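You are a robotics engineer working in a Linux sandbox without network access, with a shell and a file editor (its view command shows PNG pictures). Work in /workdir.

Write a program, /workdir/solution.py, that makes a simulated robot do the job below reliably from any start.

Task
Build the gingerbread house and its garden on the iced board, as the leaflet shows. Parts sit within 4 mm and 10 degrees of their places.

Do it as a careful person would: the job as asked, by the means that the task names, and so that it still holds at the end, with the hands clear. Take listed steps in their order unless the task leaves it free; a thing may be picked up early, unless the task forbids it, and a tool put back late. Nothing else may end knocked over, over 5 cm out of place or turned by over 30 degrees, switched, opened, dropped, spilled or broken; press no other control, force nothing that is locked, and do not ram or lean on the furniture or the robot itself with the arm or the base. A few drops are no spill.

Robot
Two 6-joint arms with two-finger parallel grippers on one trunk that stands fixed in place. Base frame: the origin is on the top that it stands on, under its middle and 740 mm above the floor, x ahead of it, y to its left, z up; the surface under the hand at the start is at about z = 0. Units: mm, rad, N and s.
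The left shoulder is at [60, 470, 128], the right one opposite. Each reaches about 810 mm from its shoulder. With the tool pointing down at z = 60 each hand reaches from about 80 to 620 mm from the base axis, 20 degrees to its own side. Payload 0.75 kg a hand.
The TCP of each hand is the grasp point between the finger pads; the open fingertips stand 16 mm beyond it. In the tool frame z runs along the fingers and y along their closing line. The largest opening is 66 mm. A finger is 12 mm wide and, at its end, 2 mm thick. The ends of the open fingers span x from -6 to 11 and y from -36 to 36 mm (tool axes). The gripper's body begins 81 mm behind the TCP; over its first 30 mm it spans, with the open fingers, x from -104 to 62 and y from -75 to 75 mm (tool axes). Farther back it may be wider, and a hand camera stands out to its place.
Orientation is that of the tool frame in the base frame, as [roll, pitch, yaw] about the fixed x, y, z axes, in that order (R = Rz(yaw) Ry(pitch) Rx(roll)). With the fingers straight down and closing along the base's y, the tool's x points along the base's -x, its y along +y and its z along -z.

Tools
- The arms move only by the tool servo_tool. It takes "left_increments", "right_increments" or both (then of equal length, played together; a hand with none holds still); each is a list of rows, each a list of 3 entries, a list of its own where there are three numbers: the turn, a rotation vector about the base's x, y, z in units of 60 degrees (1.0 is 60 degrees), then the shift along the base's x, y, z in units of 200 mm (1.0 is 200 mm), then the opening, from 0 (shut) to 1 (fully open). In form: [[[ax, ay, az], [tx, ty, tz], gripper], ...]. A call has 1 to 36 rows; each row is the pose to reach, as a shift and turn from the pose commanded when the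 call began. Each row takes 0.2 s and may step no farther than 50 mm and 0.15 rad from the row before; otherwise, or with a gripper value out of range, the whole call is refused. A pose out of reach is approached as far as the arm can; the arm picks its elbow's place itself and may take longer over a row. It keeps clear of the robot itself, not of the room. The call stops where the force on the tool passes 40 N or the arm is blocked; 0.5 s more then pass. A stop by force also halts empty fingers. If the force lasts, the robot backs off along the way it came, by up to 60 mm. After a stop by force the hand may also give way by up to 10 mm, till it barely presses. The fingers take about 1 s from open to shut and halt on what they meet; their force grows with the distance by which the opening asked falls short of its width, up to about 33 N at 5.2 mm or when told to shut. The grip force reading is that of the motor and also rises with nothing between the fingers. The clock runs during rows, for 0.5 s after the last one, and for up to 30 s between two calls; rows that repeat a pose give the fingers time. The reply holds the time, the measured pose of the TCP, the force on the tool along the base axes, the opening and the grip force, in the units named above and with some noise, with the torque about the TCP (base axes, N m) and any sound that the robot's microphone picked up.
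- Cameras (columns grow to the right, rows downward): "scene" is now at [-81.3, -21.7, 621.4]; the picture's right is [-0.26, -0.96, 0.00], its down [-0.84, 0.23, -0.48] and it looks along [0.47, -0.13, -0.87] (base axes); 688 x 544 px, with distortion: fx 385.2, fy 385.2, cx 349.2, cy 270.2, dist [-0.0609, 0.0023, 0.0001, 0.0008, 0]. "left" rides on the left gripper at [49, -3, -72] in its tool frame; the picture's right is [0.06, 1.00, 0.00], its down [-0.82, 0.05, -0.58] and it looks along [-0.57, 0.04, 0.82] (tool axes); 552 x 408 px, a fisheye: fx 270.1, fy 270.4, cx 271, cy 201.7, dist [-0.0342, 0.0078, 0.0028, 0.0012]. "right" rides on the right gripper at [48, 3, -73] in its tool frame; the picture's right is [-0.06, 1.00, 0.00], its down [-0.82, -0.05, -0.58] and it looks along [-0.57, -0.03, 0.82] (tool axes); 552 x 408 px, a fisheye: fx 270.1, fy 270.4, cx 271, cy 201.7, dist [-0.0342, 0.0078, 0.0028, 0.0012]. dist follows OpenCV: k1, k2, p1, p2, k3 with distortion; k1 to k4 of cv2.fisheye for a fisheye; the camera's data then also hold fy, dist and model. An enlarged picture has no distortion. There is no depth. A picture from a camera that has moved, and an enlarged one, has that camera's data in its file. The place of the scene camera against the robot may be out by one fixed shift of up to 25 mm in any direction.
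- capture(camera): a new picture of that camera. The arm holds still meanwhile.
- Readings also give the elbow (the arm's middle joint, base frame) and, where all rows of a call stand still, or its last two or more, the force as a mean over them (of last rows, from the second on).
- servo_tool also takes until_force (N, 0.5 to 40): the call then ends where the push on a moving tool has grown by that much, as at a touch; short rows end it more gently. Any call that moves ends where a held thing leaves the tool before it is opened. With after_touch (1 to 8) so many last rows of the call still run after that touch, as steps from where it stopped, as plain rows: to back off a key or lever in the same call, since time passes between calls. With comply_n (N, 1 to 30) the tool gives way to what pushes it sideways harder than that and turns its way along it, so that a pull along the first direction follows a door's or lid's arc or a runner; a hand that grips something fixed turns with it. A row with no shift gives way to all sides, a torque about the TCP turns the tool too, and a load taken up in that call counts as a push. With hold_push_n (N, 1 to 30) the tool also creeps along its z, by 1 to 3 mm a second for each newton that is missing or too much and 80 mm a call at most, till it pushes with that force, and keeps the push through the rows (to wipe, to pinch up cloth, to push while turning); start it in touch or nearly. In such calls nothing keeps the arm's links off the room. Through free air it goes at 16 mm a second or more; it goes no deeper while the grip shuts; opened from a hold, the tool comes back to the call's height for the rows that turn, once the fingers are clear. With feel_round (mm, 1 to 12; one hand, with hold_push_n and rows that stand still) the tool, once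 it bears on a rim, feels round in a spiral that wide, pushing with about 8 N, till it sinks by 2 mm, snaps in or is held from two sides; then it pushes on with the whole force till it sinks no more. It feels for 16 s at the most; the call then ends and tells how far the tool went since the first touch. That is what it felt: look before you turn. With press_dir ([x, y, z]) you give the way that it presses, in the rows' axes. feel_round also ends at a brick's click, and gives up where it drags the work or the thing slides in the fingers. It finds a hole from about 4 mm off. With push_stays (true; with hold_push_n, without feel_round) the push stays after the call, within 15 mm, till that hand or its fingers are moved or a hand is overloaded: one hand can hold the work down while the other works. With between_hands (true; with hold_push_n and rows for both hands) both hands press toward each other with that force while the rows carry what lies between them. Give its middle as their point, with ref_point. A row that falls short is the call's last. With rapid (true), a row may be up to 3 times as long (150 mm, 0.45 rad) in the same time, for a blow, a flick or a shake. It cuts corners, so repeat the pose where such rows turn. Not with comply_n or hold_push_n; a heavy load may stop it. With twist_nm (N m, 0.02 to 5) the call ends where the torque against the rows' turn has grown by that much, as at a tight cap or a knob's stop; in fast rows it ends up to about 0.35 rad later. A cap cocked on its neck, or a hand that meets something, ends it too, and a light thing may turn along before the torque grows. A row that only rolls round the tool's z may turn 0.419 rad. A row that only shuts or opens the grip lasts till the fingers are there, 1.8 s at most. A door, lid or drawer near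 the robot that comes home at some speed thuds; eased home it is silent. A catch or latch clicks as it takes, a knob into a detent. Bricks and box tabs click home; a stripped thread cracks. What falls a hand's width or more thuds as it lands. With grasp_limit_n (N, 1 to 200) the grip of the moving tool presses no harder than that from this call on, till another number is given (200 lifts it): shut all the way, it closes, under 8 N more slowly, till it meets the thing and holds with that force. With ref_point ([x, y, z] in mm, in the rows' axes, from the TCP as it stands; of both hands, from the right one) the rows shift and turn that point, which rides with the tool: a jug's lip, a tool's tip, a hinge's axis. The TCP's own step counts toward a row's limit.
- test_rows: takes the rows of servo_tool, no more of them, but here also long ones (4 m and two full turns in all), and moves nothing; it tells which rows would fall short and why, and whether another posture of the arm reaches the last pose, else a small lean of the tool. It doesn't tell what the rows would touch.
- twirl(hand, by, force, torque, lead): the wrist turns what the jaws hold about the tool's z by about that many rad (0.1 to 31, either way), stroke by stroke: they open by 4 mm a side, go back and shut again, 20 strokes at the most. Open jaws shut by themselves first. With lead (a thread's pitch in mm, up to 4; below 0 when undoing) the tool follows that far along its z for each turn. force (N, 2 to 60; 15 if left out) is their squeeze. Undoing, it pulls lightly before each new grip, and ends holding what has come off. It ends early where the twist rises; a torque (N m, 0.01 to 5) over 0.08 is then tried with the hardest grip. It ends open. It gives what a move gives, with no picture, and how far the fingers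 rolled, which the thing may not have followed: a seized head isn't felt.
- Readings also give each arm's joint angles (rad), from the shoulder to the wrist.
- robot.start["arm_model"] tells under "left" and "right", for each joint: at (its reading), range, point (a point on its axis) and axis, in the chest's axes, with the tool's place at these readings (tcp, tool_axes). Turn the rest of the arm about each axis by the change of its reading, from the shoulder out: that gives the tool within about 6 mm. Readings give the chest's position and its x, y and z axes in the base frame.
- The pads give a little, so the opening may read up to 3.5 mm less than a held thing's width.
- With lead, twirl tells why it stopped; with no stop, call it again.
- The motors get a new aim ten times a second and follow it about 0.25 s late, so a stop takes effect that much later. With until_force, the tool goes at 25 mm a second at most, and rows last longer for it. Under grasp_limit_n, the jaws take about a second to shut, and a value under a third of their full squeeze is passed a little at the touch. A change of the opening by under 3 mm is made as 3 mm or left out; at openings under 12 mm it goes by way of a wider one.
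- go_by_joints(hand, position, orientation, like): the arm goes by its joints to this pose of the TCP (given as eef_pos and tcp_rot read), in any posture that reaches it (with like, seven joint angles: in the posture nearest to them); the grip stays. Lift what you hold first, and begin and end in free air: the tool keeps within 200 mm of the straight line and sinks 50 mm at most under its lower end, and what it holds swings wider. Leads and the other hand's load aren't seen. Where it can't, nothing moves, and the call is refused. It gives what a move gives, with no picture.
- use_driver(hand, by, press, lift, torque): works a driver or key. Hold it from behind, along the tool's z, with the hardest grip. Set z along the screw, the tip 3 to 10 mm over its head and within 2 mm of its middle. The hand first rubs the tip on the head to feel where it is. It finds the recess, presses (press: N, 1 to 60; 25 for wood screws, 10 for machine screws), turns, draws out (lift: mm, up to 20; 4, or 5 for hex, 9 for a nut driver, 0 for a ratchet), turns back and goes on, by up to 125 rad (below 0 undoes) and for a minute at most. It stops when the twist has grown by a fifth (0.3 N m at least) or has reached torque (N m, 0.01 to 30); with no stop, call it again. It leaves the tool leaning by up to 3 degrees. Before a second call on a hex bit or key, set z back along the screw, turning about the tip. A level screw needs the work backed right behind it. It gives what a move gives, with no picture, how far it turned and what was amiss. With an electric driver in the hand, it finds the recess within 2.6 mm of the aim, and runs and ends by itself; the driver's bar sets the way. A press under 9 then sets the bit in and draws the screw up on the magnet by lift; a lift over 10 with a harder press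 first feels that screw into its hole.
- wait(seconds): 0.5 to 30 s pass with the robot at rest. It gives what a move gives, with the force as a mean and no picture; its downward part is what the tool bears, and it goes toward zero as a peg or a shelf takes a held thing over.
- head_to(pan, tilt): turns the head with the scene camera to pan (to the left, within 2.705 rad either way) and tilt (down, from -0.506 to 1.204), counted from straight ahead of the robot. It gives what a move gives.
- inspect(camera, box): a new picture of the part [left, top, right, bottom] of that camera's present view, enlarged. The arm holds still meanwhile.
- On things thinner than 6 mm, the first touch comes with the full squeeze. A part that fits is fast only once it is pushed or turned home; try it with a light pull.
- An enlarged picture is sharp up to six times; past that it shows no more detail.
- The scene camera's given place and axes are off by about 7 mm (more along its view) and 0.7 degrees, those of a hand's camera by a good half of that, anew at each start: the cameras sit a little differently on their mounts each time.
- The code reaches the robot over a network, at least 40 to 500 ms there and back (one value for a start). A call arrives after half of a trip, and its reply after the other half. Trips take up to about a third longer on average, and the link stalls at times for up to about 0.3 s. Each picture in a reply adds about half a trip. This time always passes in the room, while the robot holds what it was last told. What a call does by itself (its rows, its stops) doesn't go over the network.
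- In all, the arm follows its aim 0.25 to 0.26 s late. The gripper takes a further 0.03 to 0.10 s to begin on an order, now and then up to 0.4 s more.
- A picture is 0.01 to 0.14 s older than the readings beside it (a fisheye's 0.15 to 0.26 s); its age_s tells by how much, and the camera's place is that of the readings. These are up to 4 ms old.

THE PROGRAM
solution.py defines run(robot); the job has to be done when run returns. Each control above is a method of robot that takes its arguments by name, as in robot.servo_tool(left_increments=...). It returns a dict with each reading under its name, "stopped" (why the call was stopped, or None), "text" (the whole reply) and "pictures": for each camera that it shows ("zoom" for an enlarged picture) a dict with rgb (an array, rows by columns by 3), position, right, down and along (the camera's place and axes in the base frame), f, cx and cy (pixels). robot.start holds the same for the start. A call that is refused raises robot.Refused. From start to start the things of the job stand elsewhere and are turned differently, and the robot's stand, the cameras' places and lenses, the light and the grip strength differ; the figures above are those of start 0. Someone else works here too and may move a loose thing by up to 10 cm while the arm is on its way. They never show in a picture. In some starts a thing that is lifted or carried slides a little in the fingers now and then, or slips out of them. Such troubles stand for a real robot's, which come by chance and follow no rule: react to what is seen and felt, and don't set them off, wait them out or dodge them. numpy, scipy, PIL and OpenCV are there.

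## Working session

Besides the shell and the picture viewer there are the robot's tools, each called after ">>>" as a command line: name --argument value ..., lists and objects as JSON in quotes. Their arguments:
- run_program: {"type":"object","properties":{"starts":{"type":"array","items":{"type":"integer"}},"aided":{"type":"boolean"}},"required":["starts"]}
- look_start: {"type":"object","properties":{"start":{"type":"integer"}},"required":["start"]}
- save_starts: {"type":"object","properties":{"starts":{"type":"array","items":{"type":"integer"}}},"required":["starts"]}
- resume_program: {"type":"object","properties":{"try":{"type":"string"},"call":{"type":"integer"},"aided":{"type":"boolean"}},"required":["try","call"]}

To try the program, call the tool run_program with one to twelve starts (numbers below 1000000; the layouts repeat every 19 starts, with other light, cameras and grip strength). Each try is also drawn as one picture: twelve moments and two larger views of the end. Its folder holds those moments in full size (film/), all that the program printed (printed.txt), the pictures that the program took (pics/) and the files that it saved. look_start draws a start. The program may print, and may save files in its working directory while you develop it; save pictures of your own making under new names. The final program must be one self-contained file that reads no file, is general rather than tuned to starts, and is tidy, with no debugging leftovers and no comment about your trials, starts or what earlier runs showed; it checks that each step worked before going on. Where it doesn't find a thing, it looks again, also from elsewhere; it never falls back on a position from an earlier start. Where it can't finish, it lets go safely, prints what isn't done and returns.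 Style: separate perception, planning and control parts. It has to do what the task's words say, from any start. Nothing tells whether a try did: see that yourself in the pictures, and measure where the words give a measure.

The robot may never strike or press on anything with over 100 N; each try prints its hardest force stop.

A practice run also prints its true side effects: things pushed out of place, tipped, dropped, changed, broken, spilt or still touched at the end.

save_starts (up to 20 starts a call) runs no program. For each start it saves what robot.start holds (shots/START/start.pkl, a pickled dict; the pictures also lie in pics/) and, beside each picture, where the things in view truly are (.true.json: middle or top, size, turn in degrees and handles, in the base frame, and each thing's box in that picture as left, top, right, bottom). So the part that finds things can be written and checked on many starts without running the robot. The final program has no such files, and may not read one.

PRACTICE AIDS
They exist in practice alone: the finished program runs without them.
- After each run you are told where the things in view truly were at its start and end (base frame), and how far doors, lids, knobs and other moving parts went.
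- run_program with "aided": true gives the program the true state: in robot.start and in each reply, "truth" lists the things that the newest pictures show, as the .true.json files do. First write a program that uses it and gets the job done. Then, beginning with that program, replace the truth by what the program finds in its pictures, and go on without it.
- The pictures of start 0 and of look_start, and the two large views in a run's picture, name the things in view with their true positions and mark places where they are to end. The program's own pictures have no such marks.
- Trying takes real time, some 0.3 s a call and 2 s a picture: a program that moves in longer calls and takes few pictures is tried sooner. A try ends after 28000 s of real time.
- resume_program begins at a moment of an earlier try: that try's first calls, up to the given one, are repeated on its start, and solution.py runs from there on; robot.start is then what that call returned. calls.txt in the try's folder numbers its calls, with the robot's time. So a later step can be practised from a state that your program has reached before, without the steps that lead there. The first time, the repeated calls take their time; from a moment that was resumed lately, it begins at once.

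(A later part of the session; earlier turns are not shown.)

```bash
cd /workdir; cat src/70_job.py
```

```text
# ======================================================================================================================
# The job
# ======================================================================================================================

def misplacement(part, goal):
    """How far a part is from a goal, as a share of what the task allows."""
    twists = np.array([between(pose, part.world) for pose in goal @ symmetries(part.name)])
    distance = np.linalg.norm(part.centre - apply(goal, part.shape.centre))
    angle = np.linalg.norm(twists[:, 3:5] if is_round(part.name) else twists[:, 3:], axis=1).min()
    return max(distance / 4, angle / (10 * DEG))


def leans_at(part, goal):
    """Whether a part is a biscuit that has its foot at the goal and hasn't toppled."""
    return part.name in BISCUITS and np.linalg.norm((part.world - goal)[:3, 3]) < 8 and not has_toppled(part.world)


class Job:
    TRIES, HOVER = 14, 13.0
    STRAY, SHORT = 44.0, 25.0  # how far from its place the board may be left, and how far short of it a return aims

    def __init__(self, robot):
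        self.robot, self.scene, self.seats = robot, Scene(), leaflet_seats()
        self.arms = [Arm(robot, side) for side in ARM_SIDES]
        self.columns = [Thing("mast")] + [Thing("pedestal", shift(*arm.linkage.shoulder[:2])) for arm in self.arms]
        self.head, self.clutter = None, np.zeros(Heights.SIZE, np.float32)
        self.site, self.advanced = np.zeros(3), 0
        self.tries = dict.fromkeys(["board", *(seat.label for seat in self.seats)], 0)

    # Getting ready

    def wake(self):
        """Bring the arms out of the scene camera's way, find the things, and learn the arms' errors."""
        for arm in self.arms:
            rise = np.linspace(0, max(245 - arm.tool.pose[2, 3], 0), 3)
            with contextlib.suppress(Setback):
                arm.follow([arm.linkage.raised(arm.joints, rise), [arm.home]], BRISK)
            arm.eye = Eye(self.robot, arm.side, arm.hand)
            self.scene.grippers += [arm.hand, *arm.fingers]
        for pan, tilt in ((0, 1.05), (0, 1.15), (-0.3, 1.05), (0.3, 1.05), (0, 0.9)):
            if self.scene.board.lost:
                self.robot.head_to(pan=pan, tilt=tilt)
                self.head = Eye(self.robot, "scene")
                self.scene.search(self.head, [self.scene.board])
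        if self.scene.board.lost:
            raise Setback("the board isn't to be seen")
        self.scene.level(self.head)
        self.take_stock()
        for arm in self.arms:
            self.calibrate(arm)

    def calibrate(self, arm):
        """Learn where the hand's camera sits from the fingers, and the arm's errors from the board."""
        for _ in range(14):
            if len(arm.model.sightings) < 6:
                with contextlib.suppress(Setback):
                    self.travel(arm, self.planner(arm).vantage(arm, self.scene.board.centre))
                    if not arm.eye.settled:
                        self.align_eye(arm)
                    if not self.take_bearings(arm):
                        self.take_stock()
        self.take_stock()
        if len(arm.model.sightings) < 3:
            raise Setback(f"the {arm.side} hand's camera doesn't find the board")

    def take_bearings(self, arm):
        """Let the arm's model learn from a picture of the board. Tells whether the board was seen."""
        arm.rest()
        board, arm.tool.doubt = self.scene.board, spread(15, 4)
        fit = Fit([arm.tool], [(arm.eye.view(board.points), [board])], self.scene.bodies)
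        spans = np.array([0, 0, 0, 9, 9, 6]) / (1 + len(arm.model.sightings) / 2)
        seen = verdict(fit.scan(arm.eye.frame.world, spans).refine((20, 12, 8, 5, 3)), [board])
        if seen:
            fit.accept()
            arm.model.learn(arm.joints, arm.tool.pose, arm.tool.doubt)
        LOG("calibrate", arm.side, seen, fit.departure() / np.repeat([1, DEG], 3), fit=fit)
        arm.correct(np.eye(4))
        return seen

    def align_eye(self, arm):
        arm.eye.frame.doubt = spread(3.5, 0.8)
        for opening in (20, 42, FULL_OPENING):
            arm.open(opening)
            arm.rest()
            ends = box((-15, 15), np.multiply(SIDES, opening / 2 + 18), (-22, 22), BLACK)[0]
            fit = Fit([arm.eye.frame], [(arm.eye.view(apply(arm.tool.pose, ends)), arm.fingers)], arm.fingers)
            if verdict(fit.seek(arm.eye.frame.world, (9, 9, 8, 0, 0, 0)), arm.fingers):
                fit.accept()
                arm.eye.settled = True
            else:
                fit.undo()
            LOG("align", arm.side, fit.departure() / np.repeat([1, DEG], 3), fit=fit)

    # Looking and moving

    def take_stock(self):
        """With the arms out of the way, check the known things, search for lost ones and map what else is about."""
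        for arm in sorted(self.arms, key=self.check_cargo) * 3:
            if np.abs(arm.joints - arm.home).max() > 0.05:
                with contextlib.suppress(Setback):
                    self.travel(arm, arm.home)
            self.check_cargo(arm)
        view = self.head.view()
        self.scene.review(self.head, view)
        self.clutter = Heights.of_clutter(Novelty(view, self.scene.bodies), self.columns)

    def check_cargo(self, arm):
        if arm.cargo and arm.width < 0.4 * arm.grasp.widths:
            self.scene.lose(arm.cargo)
            arm.cargo = None
        return arm.cargo is not None

    def hunt(self, name):
        """Search for the lost parts of a name, standing or fallen: with the scene camera, then with the hands' own."""
        parts, board = [part for part in self.scene.things if part.name == name and part.lost], self.scene.board
        around = apply(board.world, [(0, 160, 0), (-210, 110, 0), (210, 110, 0), (0, -60, 0)])
        self.scene.search(self.head, parts, fallen=True)
        for target in [place for part in parts for place in part.haunts[:1]] + list(around):
            if all(part.lost for part in parts):
                with contextlib.suppress(Setback):
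                    eye = self.overlook(target).eye
                    for fallen in (False, True):
                        self.scene.search(eye, parts, fallen)
                self.take_stock()

    def overlook(self, place):
        """Bring a hand's camera over a place, with the fingers out of its view. Gives the arm."""
        for arm in sorted(self.arms, key=lambda arm: np.linalg.norm(arm.linkage.shoulder - place)):
            if (joints := self.planner(arm).vantage(arm, place, (0.1, 0.3))) is not None:
                arm.opening = FULL_OPENING
                self.travel(arm, joints)
                self.sight(arm, place[None], [])
                return arm
        raise Setback("no hand can look there")

    def study(self, part):
        """Fix the pose of a part that may lie anyhow from two cameras. If they disagree, search again from above."""
        views = [self.head.view(surroundings(part.points, 25))]
        arm = self.overlook(part.centre)
        if not self.triangulate(arm, part, views):
            self.scene.lose(part)
            if self.scene.examine(arm.eye, part, part.haunts[0] + 14 * UP, fallen=True):
                self.triangulate(arm, part, views)
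        self.take_stock()

    def triangulate(self, arm, part, views):
        """Fit a part to earlier views and to a new one from a hand. Tells whether they agree on it."""
        views = [*views, *self.sight(arm, surroundings(part.points, 7), [arm.eye])]
        part.doubt_place(8, 6)
        LOG("shot", self, arm, part, views)
        fit = Fit([part, arm.tool], [(view, [part]) for view in views], self.scene.known)
        fit.seek(shift(*part.centre), (18, 18, 20, 0, 0, 0))
        LOG("study", part.name, fit.departure()[:6] / np.repeat([1, DEG], 3), to_twist(part.pose), fit=fit, part=part)
        agreed = False not in [verdict(fit, [part], view) for view in views]
        if not agreed:
            fit.undo()
        return agreed

    def planner(self, arm=None, without=None, planned=()):
        """A planner among the planned and known things but one; for one arm's moves, the other hand is among them."""
        bodies = [*self.columns, *planned, *(self.scene.bodies if arm else self.scene.known)]
        bodies = [body for body in bodies if body is not without and not (arm and body.rides_on(arm.tool))]
        return Planner(Heights(self.clutter, bodies), self.arms)

    def travel(self, arm, joints, descend=True):
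        if joints is None:
            raise Setback("the place is out of reach")
        cargo = apply(arm.cargo.pose, skin(arm.cargo.name)) if arm.cargo else np.zeros((0, 3))
        planner, opening = self.planner(arm), arm.opening or arm.width
        legs = planner.route(arm, arm.joints, joints, opening, cargo)
        if legs is None and joints is arm.home:
            legs = [planner.column(arm, arm.joints, opening, cargo)[:10], [joints]]
        if legs is None:
            arm.mishaps.append(joints)
            raise Setback("there is no free way")
        arm.follow(legs[:None if descend else 2], STEADY if arm.cargo else BRISK)

    def sight(self, arm, focus, eyes):
        """Pictures of some points, with the tool's pose and doubt as the arm's model gives them."""
        arm.rest()
        arm.correct(np.eye(4))
        arm.tool.doubt = arm.model.doubt(arm.joints) + spread(0.6, 0.15)
        return [eye.view(surroundings(focus, 18)) for eye in eyes]

    def sight_both(self, arm, focus):
        return self.sight(arm, focus, (arm.eye, self.head))

    def sight_board(self, arm, focus):
        """Pictures of some points by the board, from which the poses of the board and the tool are corrected.

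        Where too little of the board shows, the parts on it count too.
        """
        board, views = self.scene.board, self.sight_both(arm, focus)
        members = self.scene.members(board)
        board.doubt_rest(1)
        fit = Fit([board, arm.tool], [(view, [board]) for view in views], self.scene.bodies).refine()
        if not all(verdict(fit, [board], view) for view in views):
            fit.undo()
            fit = Fit([board, arm.tool], [(view, members) for view in views], self.scene.bodies).refine()
        LOG("  board", fit.departure()[:6] / np.repeat([1, DEG], 3), arm=arm, fit=fit)
        if verdict(fit, members) is False:
            fit.undo()
            raise Setback("the board isn't where it was")
        fit.accept()
        return views

    def locate(self, arm, part, views, **search):
        """Correct the poses of a part and of the tool from pictures. Gives the verdict on the part."""
        LOG("shot", self, arm, part, views)
        held = part.parent in [other.tool for other in self.arms]
        if held:
            carry = carry_twist(shift(*-PAD) @ part.pose)
            part.doubt = carry @ spread((1, 0.4, 1), 1 if part.name in BISCUITS else 2) @ carry.T
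        else:
            part.doubt_rest(2)
        sights = [(view, [part] + arm.fingers * (view.mount is None)) for view in views]
        fit = Fit([part, arm.tool], sights, self.scene.bodies, size_doubt=0.015 if held else 1e-5)
        fit.seek(part.parent.pose @ shift(*PAD), (16, 0, 16, 0, 12, 0), **search) if held else fit.refine()
        verdicts = [verdict(fit, [part], view) for view in views]
        seen = any(verdicts) or (False if False in verdicts else None)
        LOG("locate", part.name, seen, fit.departure()[:6] / np.repeat([1, DEG], 3), arm=arm, fit=fit, part=part)
        fit.accept() if seen else fit.undo()
        arm.trust_look()
        return seen

    # Handling a part

    def take(self, arm, part, grasp, way):
        """Grip a part, coming from the side to which the way points."""
        arm.opening = opening_for(grasp)
        self.travel(arm, arm.joints_for(shift(*way) @ part.world @ grasp.poses))
        if self.locate(arm, part, self.sight(arm, part.points, [arm.eye])) is False:
            arm.mishaps.append(arm.joints)
            if part.showing is None and part.parent is None:
                self.scene.lose(part)
            raise Setback(f"the {part.name} isn't where it was")
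        tool = part.world @ grasp.poses
        arm.glide([shift(*way) @ tool, tool], SLOW)
        arm.settle(tool, shift(*PAD), (1.8, 1.3, 1.8))
        if np.linalg.norm(arm.miss(tool, shift(*PAD))[:3]) < 3.5:
            arm.shut(squeeze(part.name))
        LOG("gripped", part.name, arm.width, grasp.widths, arm.miss(tool, shift(*PAD)) / np.repeat([1, DEG], 3))
        if abs(arm.width - grasp.widths + 0.5) > 2.5 + 0.05 * grasp.widths:
            arm.mishaps.append(arm.joints)
            arm.open(opening_for(grasp))
            arm.glide([shift(*way) @ arm.tool.pose], SLOW)
            raise Setback(f"the fingers missed the {part.name}")
        slide = arm.miss(tool, shift(*PAD)) * (1, 0, 1, 0, 1, 0)
        part.parent, part.pose = arm.tool, inverse(grasp.poses @ shift(*PAD) @ from_twist(slide) @ shift(*-PAD))
        arm.cargo, arm.grasp, arm.displays, part.haunts = part, grasp, 0, []

    def release(self, arm, way):
        """Let go of the cargo and draw back along the way."""
        gap, arm.cargo = loosening(arm.cargo.name), None
        if gap:
            arm.open(arm.width + gap)
            arm.glide([shift(*6 * unit(way)) @ arm.tool.pose], GENTLE)
        arm.open(opening_for(arm.grasp))
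        arm.glide([shift(*way) @ arm.tool.pose], SLOW)

    def look_at_cargo(self, arm, goal, sight, **search):
        """Find how the cargo sits in the fingers. Tells whether it has slid since the last look."""
        part, before = arm.cargo, arm.cargo.pose
        if not self.check_cargo(arm):
            raise Setback(f"the {part.name} slipped out")
        views = sight(arm, np.r_[part.points, apply(goal, part.shape.points)])
        arm.tool.doubt = arm.tool.doubt + spread(0.015 * np.linalg.norm((goal - part.world)[:3, 3]), 0)
        if self.locate(arm, part, views, **search) is False:
            raise Setback(f"the {part.name} isn't seen in the fingers")
        return np.abs(between(before, part.pose) / np.repeat([1, DEG], 3)).max() > 3

    def display(self, arm):
        """Show the cargo to the scene camera, in case it has slid far."""
        self.travel(arm, self.planner(arm).display(arm, self.head))
        self.look_at_cargo(arm, arm.cargo.world, self.sight_both, leans=(0, -22, 22, -44, 44),
                           shifts=((0, 0, 0), (0, 0, 18), (-18, 0, 9), (18, 0, 9)), margin=7)
        arm.displays += 1

    def set_down(self, arm, goal, aside, parent):
        """Carry the cargo over its goal, line it up by sight, lower it and let go."""
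        part, way, sight = arm.cargo, way_out(goal), self.sight_board if parent else self.sight_both
        place, along, low = Frame(goal), aside @ goal[:3, 0] * goal[:3, 0], release_height(part.name)
        place.attach(parent)

        def tool(height, offset):
            return shift(*height * way + offset) @ place.world @ inverse(part.pose)
< truncated lines 289-302 >
...e Setback(f"the {part.name} didn't go home")
        part.parent, part.pose, part.showing = parent, place.pose, np.inf
        self.release(arm, arm.grasp.lifts * way)
        if self.locate(arm, part, sight(arm, part.points)) is False:
            raise Setback(f"the {part.name} didn't stay")
        LOG("placed", part.name, between(place.world, part.world) / np.repeat([1, DEG], 3))

    def hand_over(self, plan):
        giver, taker, part = plan.arm, plan.taker, plan.arm.cargo
        self.travel(giver, giver.joints_for(plan.goal @ inverse(part.pose)))
        self.look_at_cargo(giver, plan.goal, self.sight_both)
        way = self.planner(taker).standoff(taker, part.world @ plan.taking.poses, opening_for(plan.taking))
        self.take(taker, part, plan.taking, way)
        self.release(giver, self.planner(giver).standoff(giver, giver.tool.pose, opening_for(giver.grasp)))

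    def carry_out(self, part, plan, aside=np.zeros(3)):
        if not plan.arm:
            raise Setback(f"the {part.name} can't be brought there")
        arm, board = plan.arm, self.scene.board
        LOG("plan", part.name, arm.side, plan.kind, plan.cost, to_twist(plan.grasp.poses), plan.grasp.lifts)
        if not arm.cargo:
            part.source = part.world
            self.scene.confirm(self.head, part)
            if part.lost:
                raise Setback(f"the {part.name} has moved")
            way = way_out(part.world)
            self.take(arm, part, plan.grasp, plan.grasp.lifts * way)
            arm.glide([shift(*20 * way) @ arm.tool.pose], SLOW)
        if plan.kind == "hand":
            self.hand_over(plan)
        elif plan.kind == "tip":
            self.lay_down(arm)
        else:
            self.set_down(arm, plan.goal, board.pose[:3, :3] @ aside, board if plan.kind == "seat" else None)

    def straighten(self, part, seat):
        """Stand a biscuit that leans in its seat upright: the fingers come down round it, go to the seat and shut."""
        board, goal = self.scene.board, self.goal_of(seat)
        plan, aside = self.planner(without=part).straddle(part, goal)
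        if not plan.arm:
            raise Setback(f"the {part.name} leans out of reach")
        arm, grasp = plan.arm, plan.grasp
        self.brace(plan._replace(grasp=grasp._replace(poses=inverse(board.pose) @ aside @ goal @ grasp.poses)))
        part.parent, part.pose, part.showing = board, seat.pose, np.inf
        arm.glide([part.world @ grasp.poses], GENTLE, touching=True)
        arm.shut(squeeze(part.name))
        arm.open(THICKNESS + 2 * FINGER_GAP)
        arm.glide([shift(z=grasp.lifts) @ arm.tool.pose], SLOW)

    def holds(self, part, planner):
        """The ways in which each arm holds a part or could take it."""
        return {arm: arm.held for arm in self.arms if arm.cargo is part} or planner.holds(part)

    def cargo(self):
        return [arm.cargo for arm in self.arms if arm.cargo]

    def attempt(self, label, action, *arguments):
        """Try an action, after a look at whatever is still in a hand, and take stock."""
        LOG("step", label, job=self)
        try:
            for arm in self.arms:
                if arm.cargo:
                    self.display(arm)
            action(*arguments)
        except Setback as setback:
            print(f"{label}: {setback}")
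        self.take_stock()

    def stow(self, part, planned=()):
        """Put a part out of the way: a biscuit back where it came from, and else upright on a free place.

        A sweet that is held so that it can't be set upright is laid down, to be taken anew.
        """
        holds, planner = self.holds(part, self.planner(without=part)), self.planner(without=part, planned=planned)
        goals = part.source @ symmetries(part.name) if part.name in BISCUITS else planner.free_poses(part.name)
        plan = planner.direct(holds, goals, "top")
        if not plan.arm and is_round(part.name) and part in self.cargo():
            self.lay_down(*holds)
        else:
            self.carry_out(part, plan if plan.arm else planner.direct(holds, goals, "top", give=3))

    def lay_down(self, arm, snug=False):
        """Without a look, lower the cargo onto a free place as it sits in the fingers, or back where it came from."""
        part, planner = arm.cargo, self.planner(arm)
        free = planner.free_poses(part.name, resting_attitude(part.name, part.pose), snug)
        plan = planner.direct({arm: arm.held}, free, "top")
        plan = plan if plan.arm else planner.direct({arm: arm.held}, part.source @ symmetries(part.name), "top")
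        if not plan.arm:
            raise Setback(f"there is no room for the {part.name}")
        self.travel(arm, arm.joints_for(shift(z=30) @ plan.goal @ plan.grasp.poses))
        arm.glide([shift(z=2) @ plan.goal @ plan.grasp.poses], GENTLE, touching=True)
        self.scene.lose(part)
        self.release(arm, 60 * UP)

    # Bringing the board within reach

    def preview(self, pose):
        """The board in a pose, and the parts on it in their order."""
        board = Thing("board", pose)
        return [board] + [Thing(seat.name, seat.pose, board) for seat in self.seats]

    def awkwardness(self, pose):
        """The greatest cost of reaching an empty seat among the parts that come before it, for a pose of the board."""
        planned, costs = self.preview(pose), [0]
        for index, (seat, part) in enumerate(zip(self.seats, planned[1:]), 1):
            if not self.filler(seat):
                planner = Planner(Heights(self.clutter, self.columns + planned[:index]), self.arms)
                costs.append(planner.direct(dict.fromkeys(self.arms, grasps_of(part.name)),
                                            part.world @ symmetries(part.name)[:2], "seat").cost)
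        return max(costs)

    def can_return(self, slide):
        """Whether the board, with all of the parts on it, could be brought near enough to its place after a slide."""
        planned, back = self.preview(slide.end()), Slide(slide.end(), slide.sign * (self.SHORT - slide.length))
        planner = Planner(Heights(self.clutter, self.columns + planned), self.arms)
        return slide.length <= self.STRAY or all(plan.arm for plan in self.pushes(back, planned[1:], planner))

    def advance(self):
        """How far the board has to slide, short of all but loose parts, for all of its seats to be in reach."""
        pose, racks = self.scene.board.pose, [thing for thing in self.scene.known if thing.name in RACK_LOADS]
        obstacles, least, best = Heights(self.clutter, self.columns + racks), self.awkwardness(pose), 0
        for sign in (1, -1) if least > 2.5 else ():
            for distance in sign * np.arange(20, 181, 20):
                slide = Slide(pose, distance)
                if least < 0.9 or not obstacles.is_bare(slide.front(), 1).all():
                    break
                if (cost := self.awkwardness(slide.end())) < least and self.can_return(slide):
                    least, best = cost, distance
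        LOG("advance", least, best)
        return best

    def make_way(self, slide):
        """Clear a part out of the board's way or, with none left there, push the board."""
        ahead = [part for part in self.scene.known
                 if part.name in LOOSE_PARTS and part.parent is None and slide.meets(part.points)]
        if parts := self.cargo() or ahead:
            self.stow(parts[0], self.preview(slide.end()) + [Thing("board", slide.end(60))])
        else:
            self.push_board(slide)

    def brace(self, plan):
        """Set a hand down where a push begins. The plan's grasp is in the board's axes."""
        if not plan.arm:
            raise Setback("the board can't be pushed")
        board, arm, handle, rise = self.scene.board, plan.arm, plan.grasp.poses, shift(z=plan.grasp.lifts)
        LOG("slide", plan.cost, arm.side, to_twist(handle))
        arm.opening = opening_for(plan.grasp)
        self.travel(arm, arm.joints_for(rise @ board.pose @ handle))
        self.sight_board(arm, apply(board.pose @ handle, [(-50, -50, 16), (50, 50, 16)]))
        arm.trust_look()
        arm.glide([rise @ board.pose @ handle, board.pose @ handle], SLOW)
        arm.settle(board.pose @ handle, shift(*PAD), (2, 2, 1.5))

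    def pushes(self, slide, parts, planner):
        """The hands' plans for a slide of the board with these parts on it."""
        (handles, lead), plans = slide.handles(bare=not parts), []
        load = [Thing(part.name, slide.end() @ part.pose) for part in parts]
        after, end = Planner(Heights(self.clutter, self.columns + load), self.arms), slide.end(lead)
        for sides, grasps in handles.items():
            holds = {arm: grasps._replace(costs=after.costs(arm, end[None], grasps)[0])
                     for arm in self.arms if arm.side in sides}
            plans.append(planner.direct(holds, slide.start[None], "push")._replace(goal=end))
        return plans

    def push_board(self, slide):
        """Slide the board with the fingertips, in one stroke, as each start jolts what is on it."""
        board = self.scene.board
        plans = self.pushes(slide, self.scene.members(board)[1:], self.planner())
        for plan in plans:
            self.brace(plan)
        start = board.pose
        try:
            glide_together({plan.arm: plan.goal @ plan.grasp.poses for plan in plans}, 2 * GENTLE)
            board.pose = slide.end()
            for plan in plans:
                plan.arm.glide([shift(z=rise) @ board.pose @ plan.grasp.poses for rise in (0, plan.grasp.lifts)], SLOW)
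        finally:
            board.showing = np.inf
            self.take_stock()
            self.advanced += ((slide.end() if board.lost else board.pose) - start)[0, 3]

    def bring_board(self):
        """Slide the board within reach, at first and whenever it has been moved."""
        board = self.scene.board
        while not board.lost and np.linalg.norm(board.centre - self.site) > 15 and self.tries["board"] < 2 * self.TRIES:
            if distance := self.advance():
                self.tries["board"] += 1
                self.attempt("board", self.make_way, Slide(board.pose, distance))
            else:
                self.site = board.centre

    # The leaflet's steps

    def goal_of(self, seat):
        return self.scene.board.world @ seat.pose

    def filler(self, seat, slack=1):
        """The part that sits in a seat, if one does."""
        return next((part for part in self.scene.known if part.name == seat.name and part not in self.cargo()
                     and misplacement(part, self.goal_of(seat)) < slack), None)

    def slack(self, seat):
        """A part has to sit well within its bounds at first. One that is built on or won't sit better is let be."""
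        later = self.seats[self.seats.index(seat) + 1:]
        return 1.6 if self.tries[seat.label] >= 4 else 1 if any(self.tries[other.label] for other in later) else 0.7

    def next_seat(self):
        """The first empty seat, or the first for the part in a hand."""
        names = [part.name for part in self.cargo()]
        return next((seat for seat in self.seats
                     if seat.name in (names or [seat.name]) and not self.filler(seat, self.slack(seat))), None)

    def spare_parts(self, seat):
        """The parts that could fill a seat. One that is in a hand or in the seat's way is the only choice."""
        seated = [self.filler(other, 1.6) for other in self.seats if other is not seat]
        parts = [part for part in self.scene.known if part.name == seat.name and part not in seated]
        place = apply(self.goal_of(seat), SHAPES[seat.name].centre)
        return self.cargo() or [part for part in parts if np.linalg.norm(part.centre - place) < 18] or parts

    def fill(self, seat):
        """Bring a part to a seat, or a stage nearer to it."""
        if self.scene.board.lost:
            raise Setback("the board isn't to be seen")
        if not self.cargo() and any(part.lost and part.name == seat.name for part in self.scene.things):
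            self.hunt(seat.name)
        for part in self.spare_parts(seat):
            if part.haunts and part.parent is None:
                self.study(part)
        options = []
        for part in self.spare_parts(seat):
            planner = self.planner(without=part)
            holds, goal = self.holds(part, planner), self.goal_of(seat)
            fallen = part.haunts or (part.parent is None and has_toppled(part.world))
            options.append((part, planner.rescue(part, holds, goal) if fallen else planner.plan(part.name, holds, goal)))
        if not options:
            raise Setback(f"no {seat.name} is to be seen")
        part, plan = min(options, key=lambda option: option[1].cost)
        if not plan.arm and part in self.cargo():
            self.stow(part)
        elif not plan.arm and leans_at(part, self.goal_of(seat)):
            self.straighten(part, seat)
        else:
            self.carry_out(part, plan, seat.aside)

    def build(self):
        """Fill the seats in their order, until all are filled or one has had all of its tries."""
        while (seat := self.next_seat()) and self.tries[seat.label] < self.TRIES:
            self.bring_board()
            self.tries[seat.label] += 1
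            self.attempt(seat.label, self.fill, seat)

    def check_work(self):
        """Look closely at all that is on the board."""
        for thing in self.scene.group(self.scene.board):
            thing.showing = np.inf
        self.take_stock()

    def let_go(self):
        """Put down whatever is still in a hand."""
        for part in self.cargo() * 2:
            if part in self.cargo():
                self.attempt(part.name, self.stow, part)
        for arm, snug in itertools.product(self.arms, (False, True, True)):
            if arm.cargo:
                with contextlib.suppress(Setback):
                    self.lay_down(arm, snug)
                self.take_stock()

    def finish(self):
        self.check_work()
        self.build()
        self.let_go()

    def do(self):
        board = self.scene.board
        self.wake()
        self.build()
        self.finish()
        for _ in range(3):
            if abs(self.advanced) > self.STRAY and not board.lost:
                back = Slide(board.pose, self.SHORT * np.sign(self.advanced) - self.advanced)
                self.attempt("board", self.push_board, back)
                self.finish()

    def report(self):
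        missing = [seat.label for seat in self.seats if not self.filler(seat)]
        missing += ["the board's return to its place"] * bool(abs(self.advanced) > self.STRAY)
        print("Not done: " + ", ".join(missing) if missing else "The house and its garden are built.")


def run(robot):
    job = Job(robot)
    try:
        job.do()
    except Setback as setback:
        print(f"Can't begin: {setback}")
    job.report()
```

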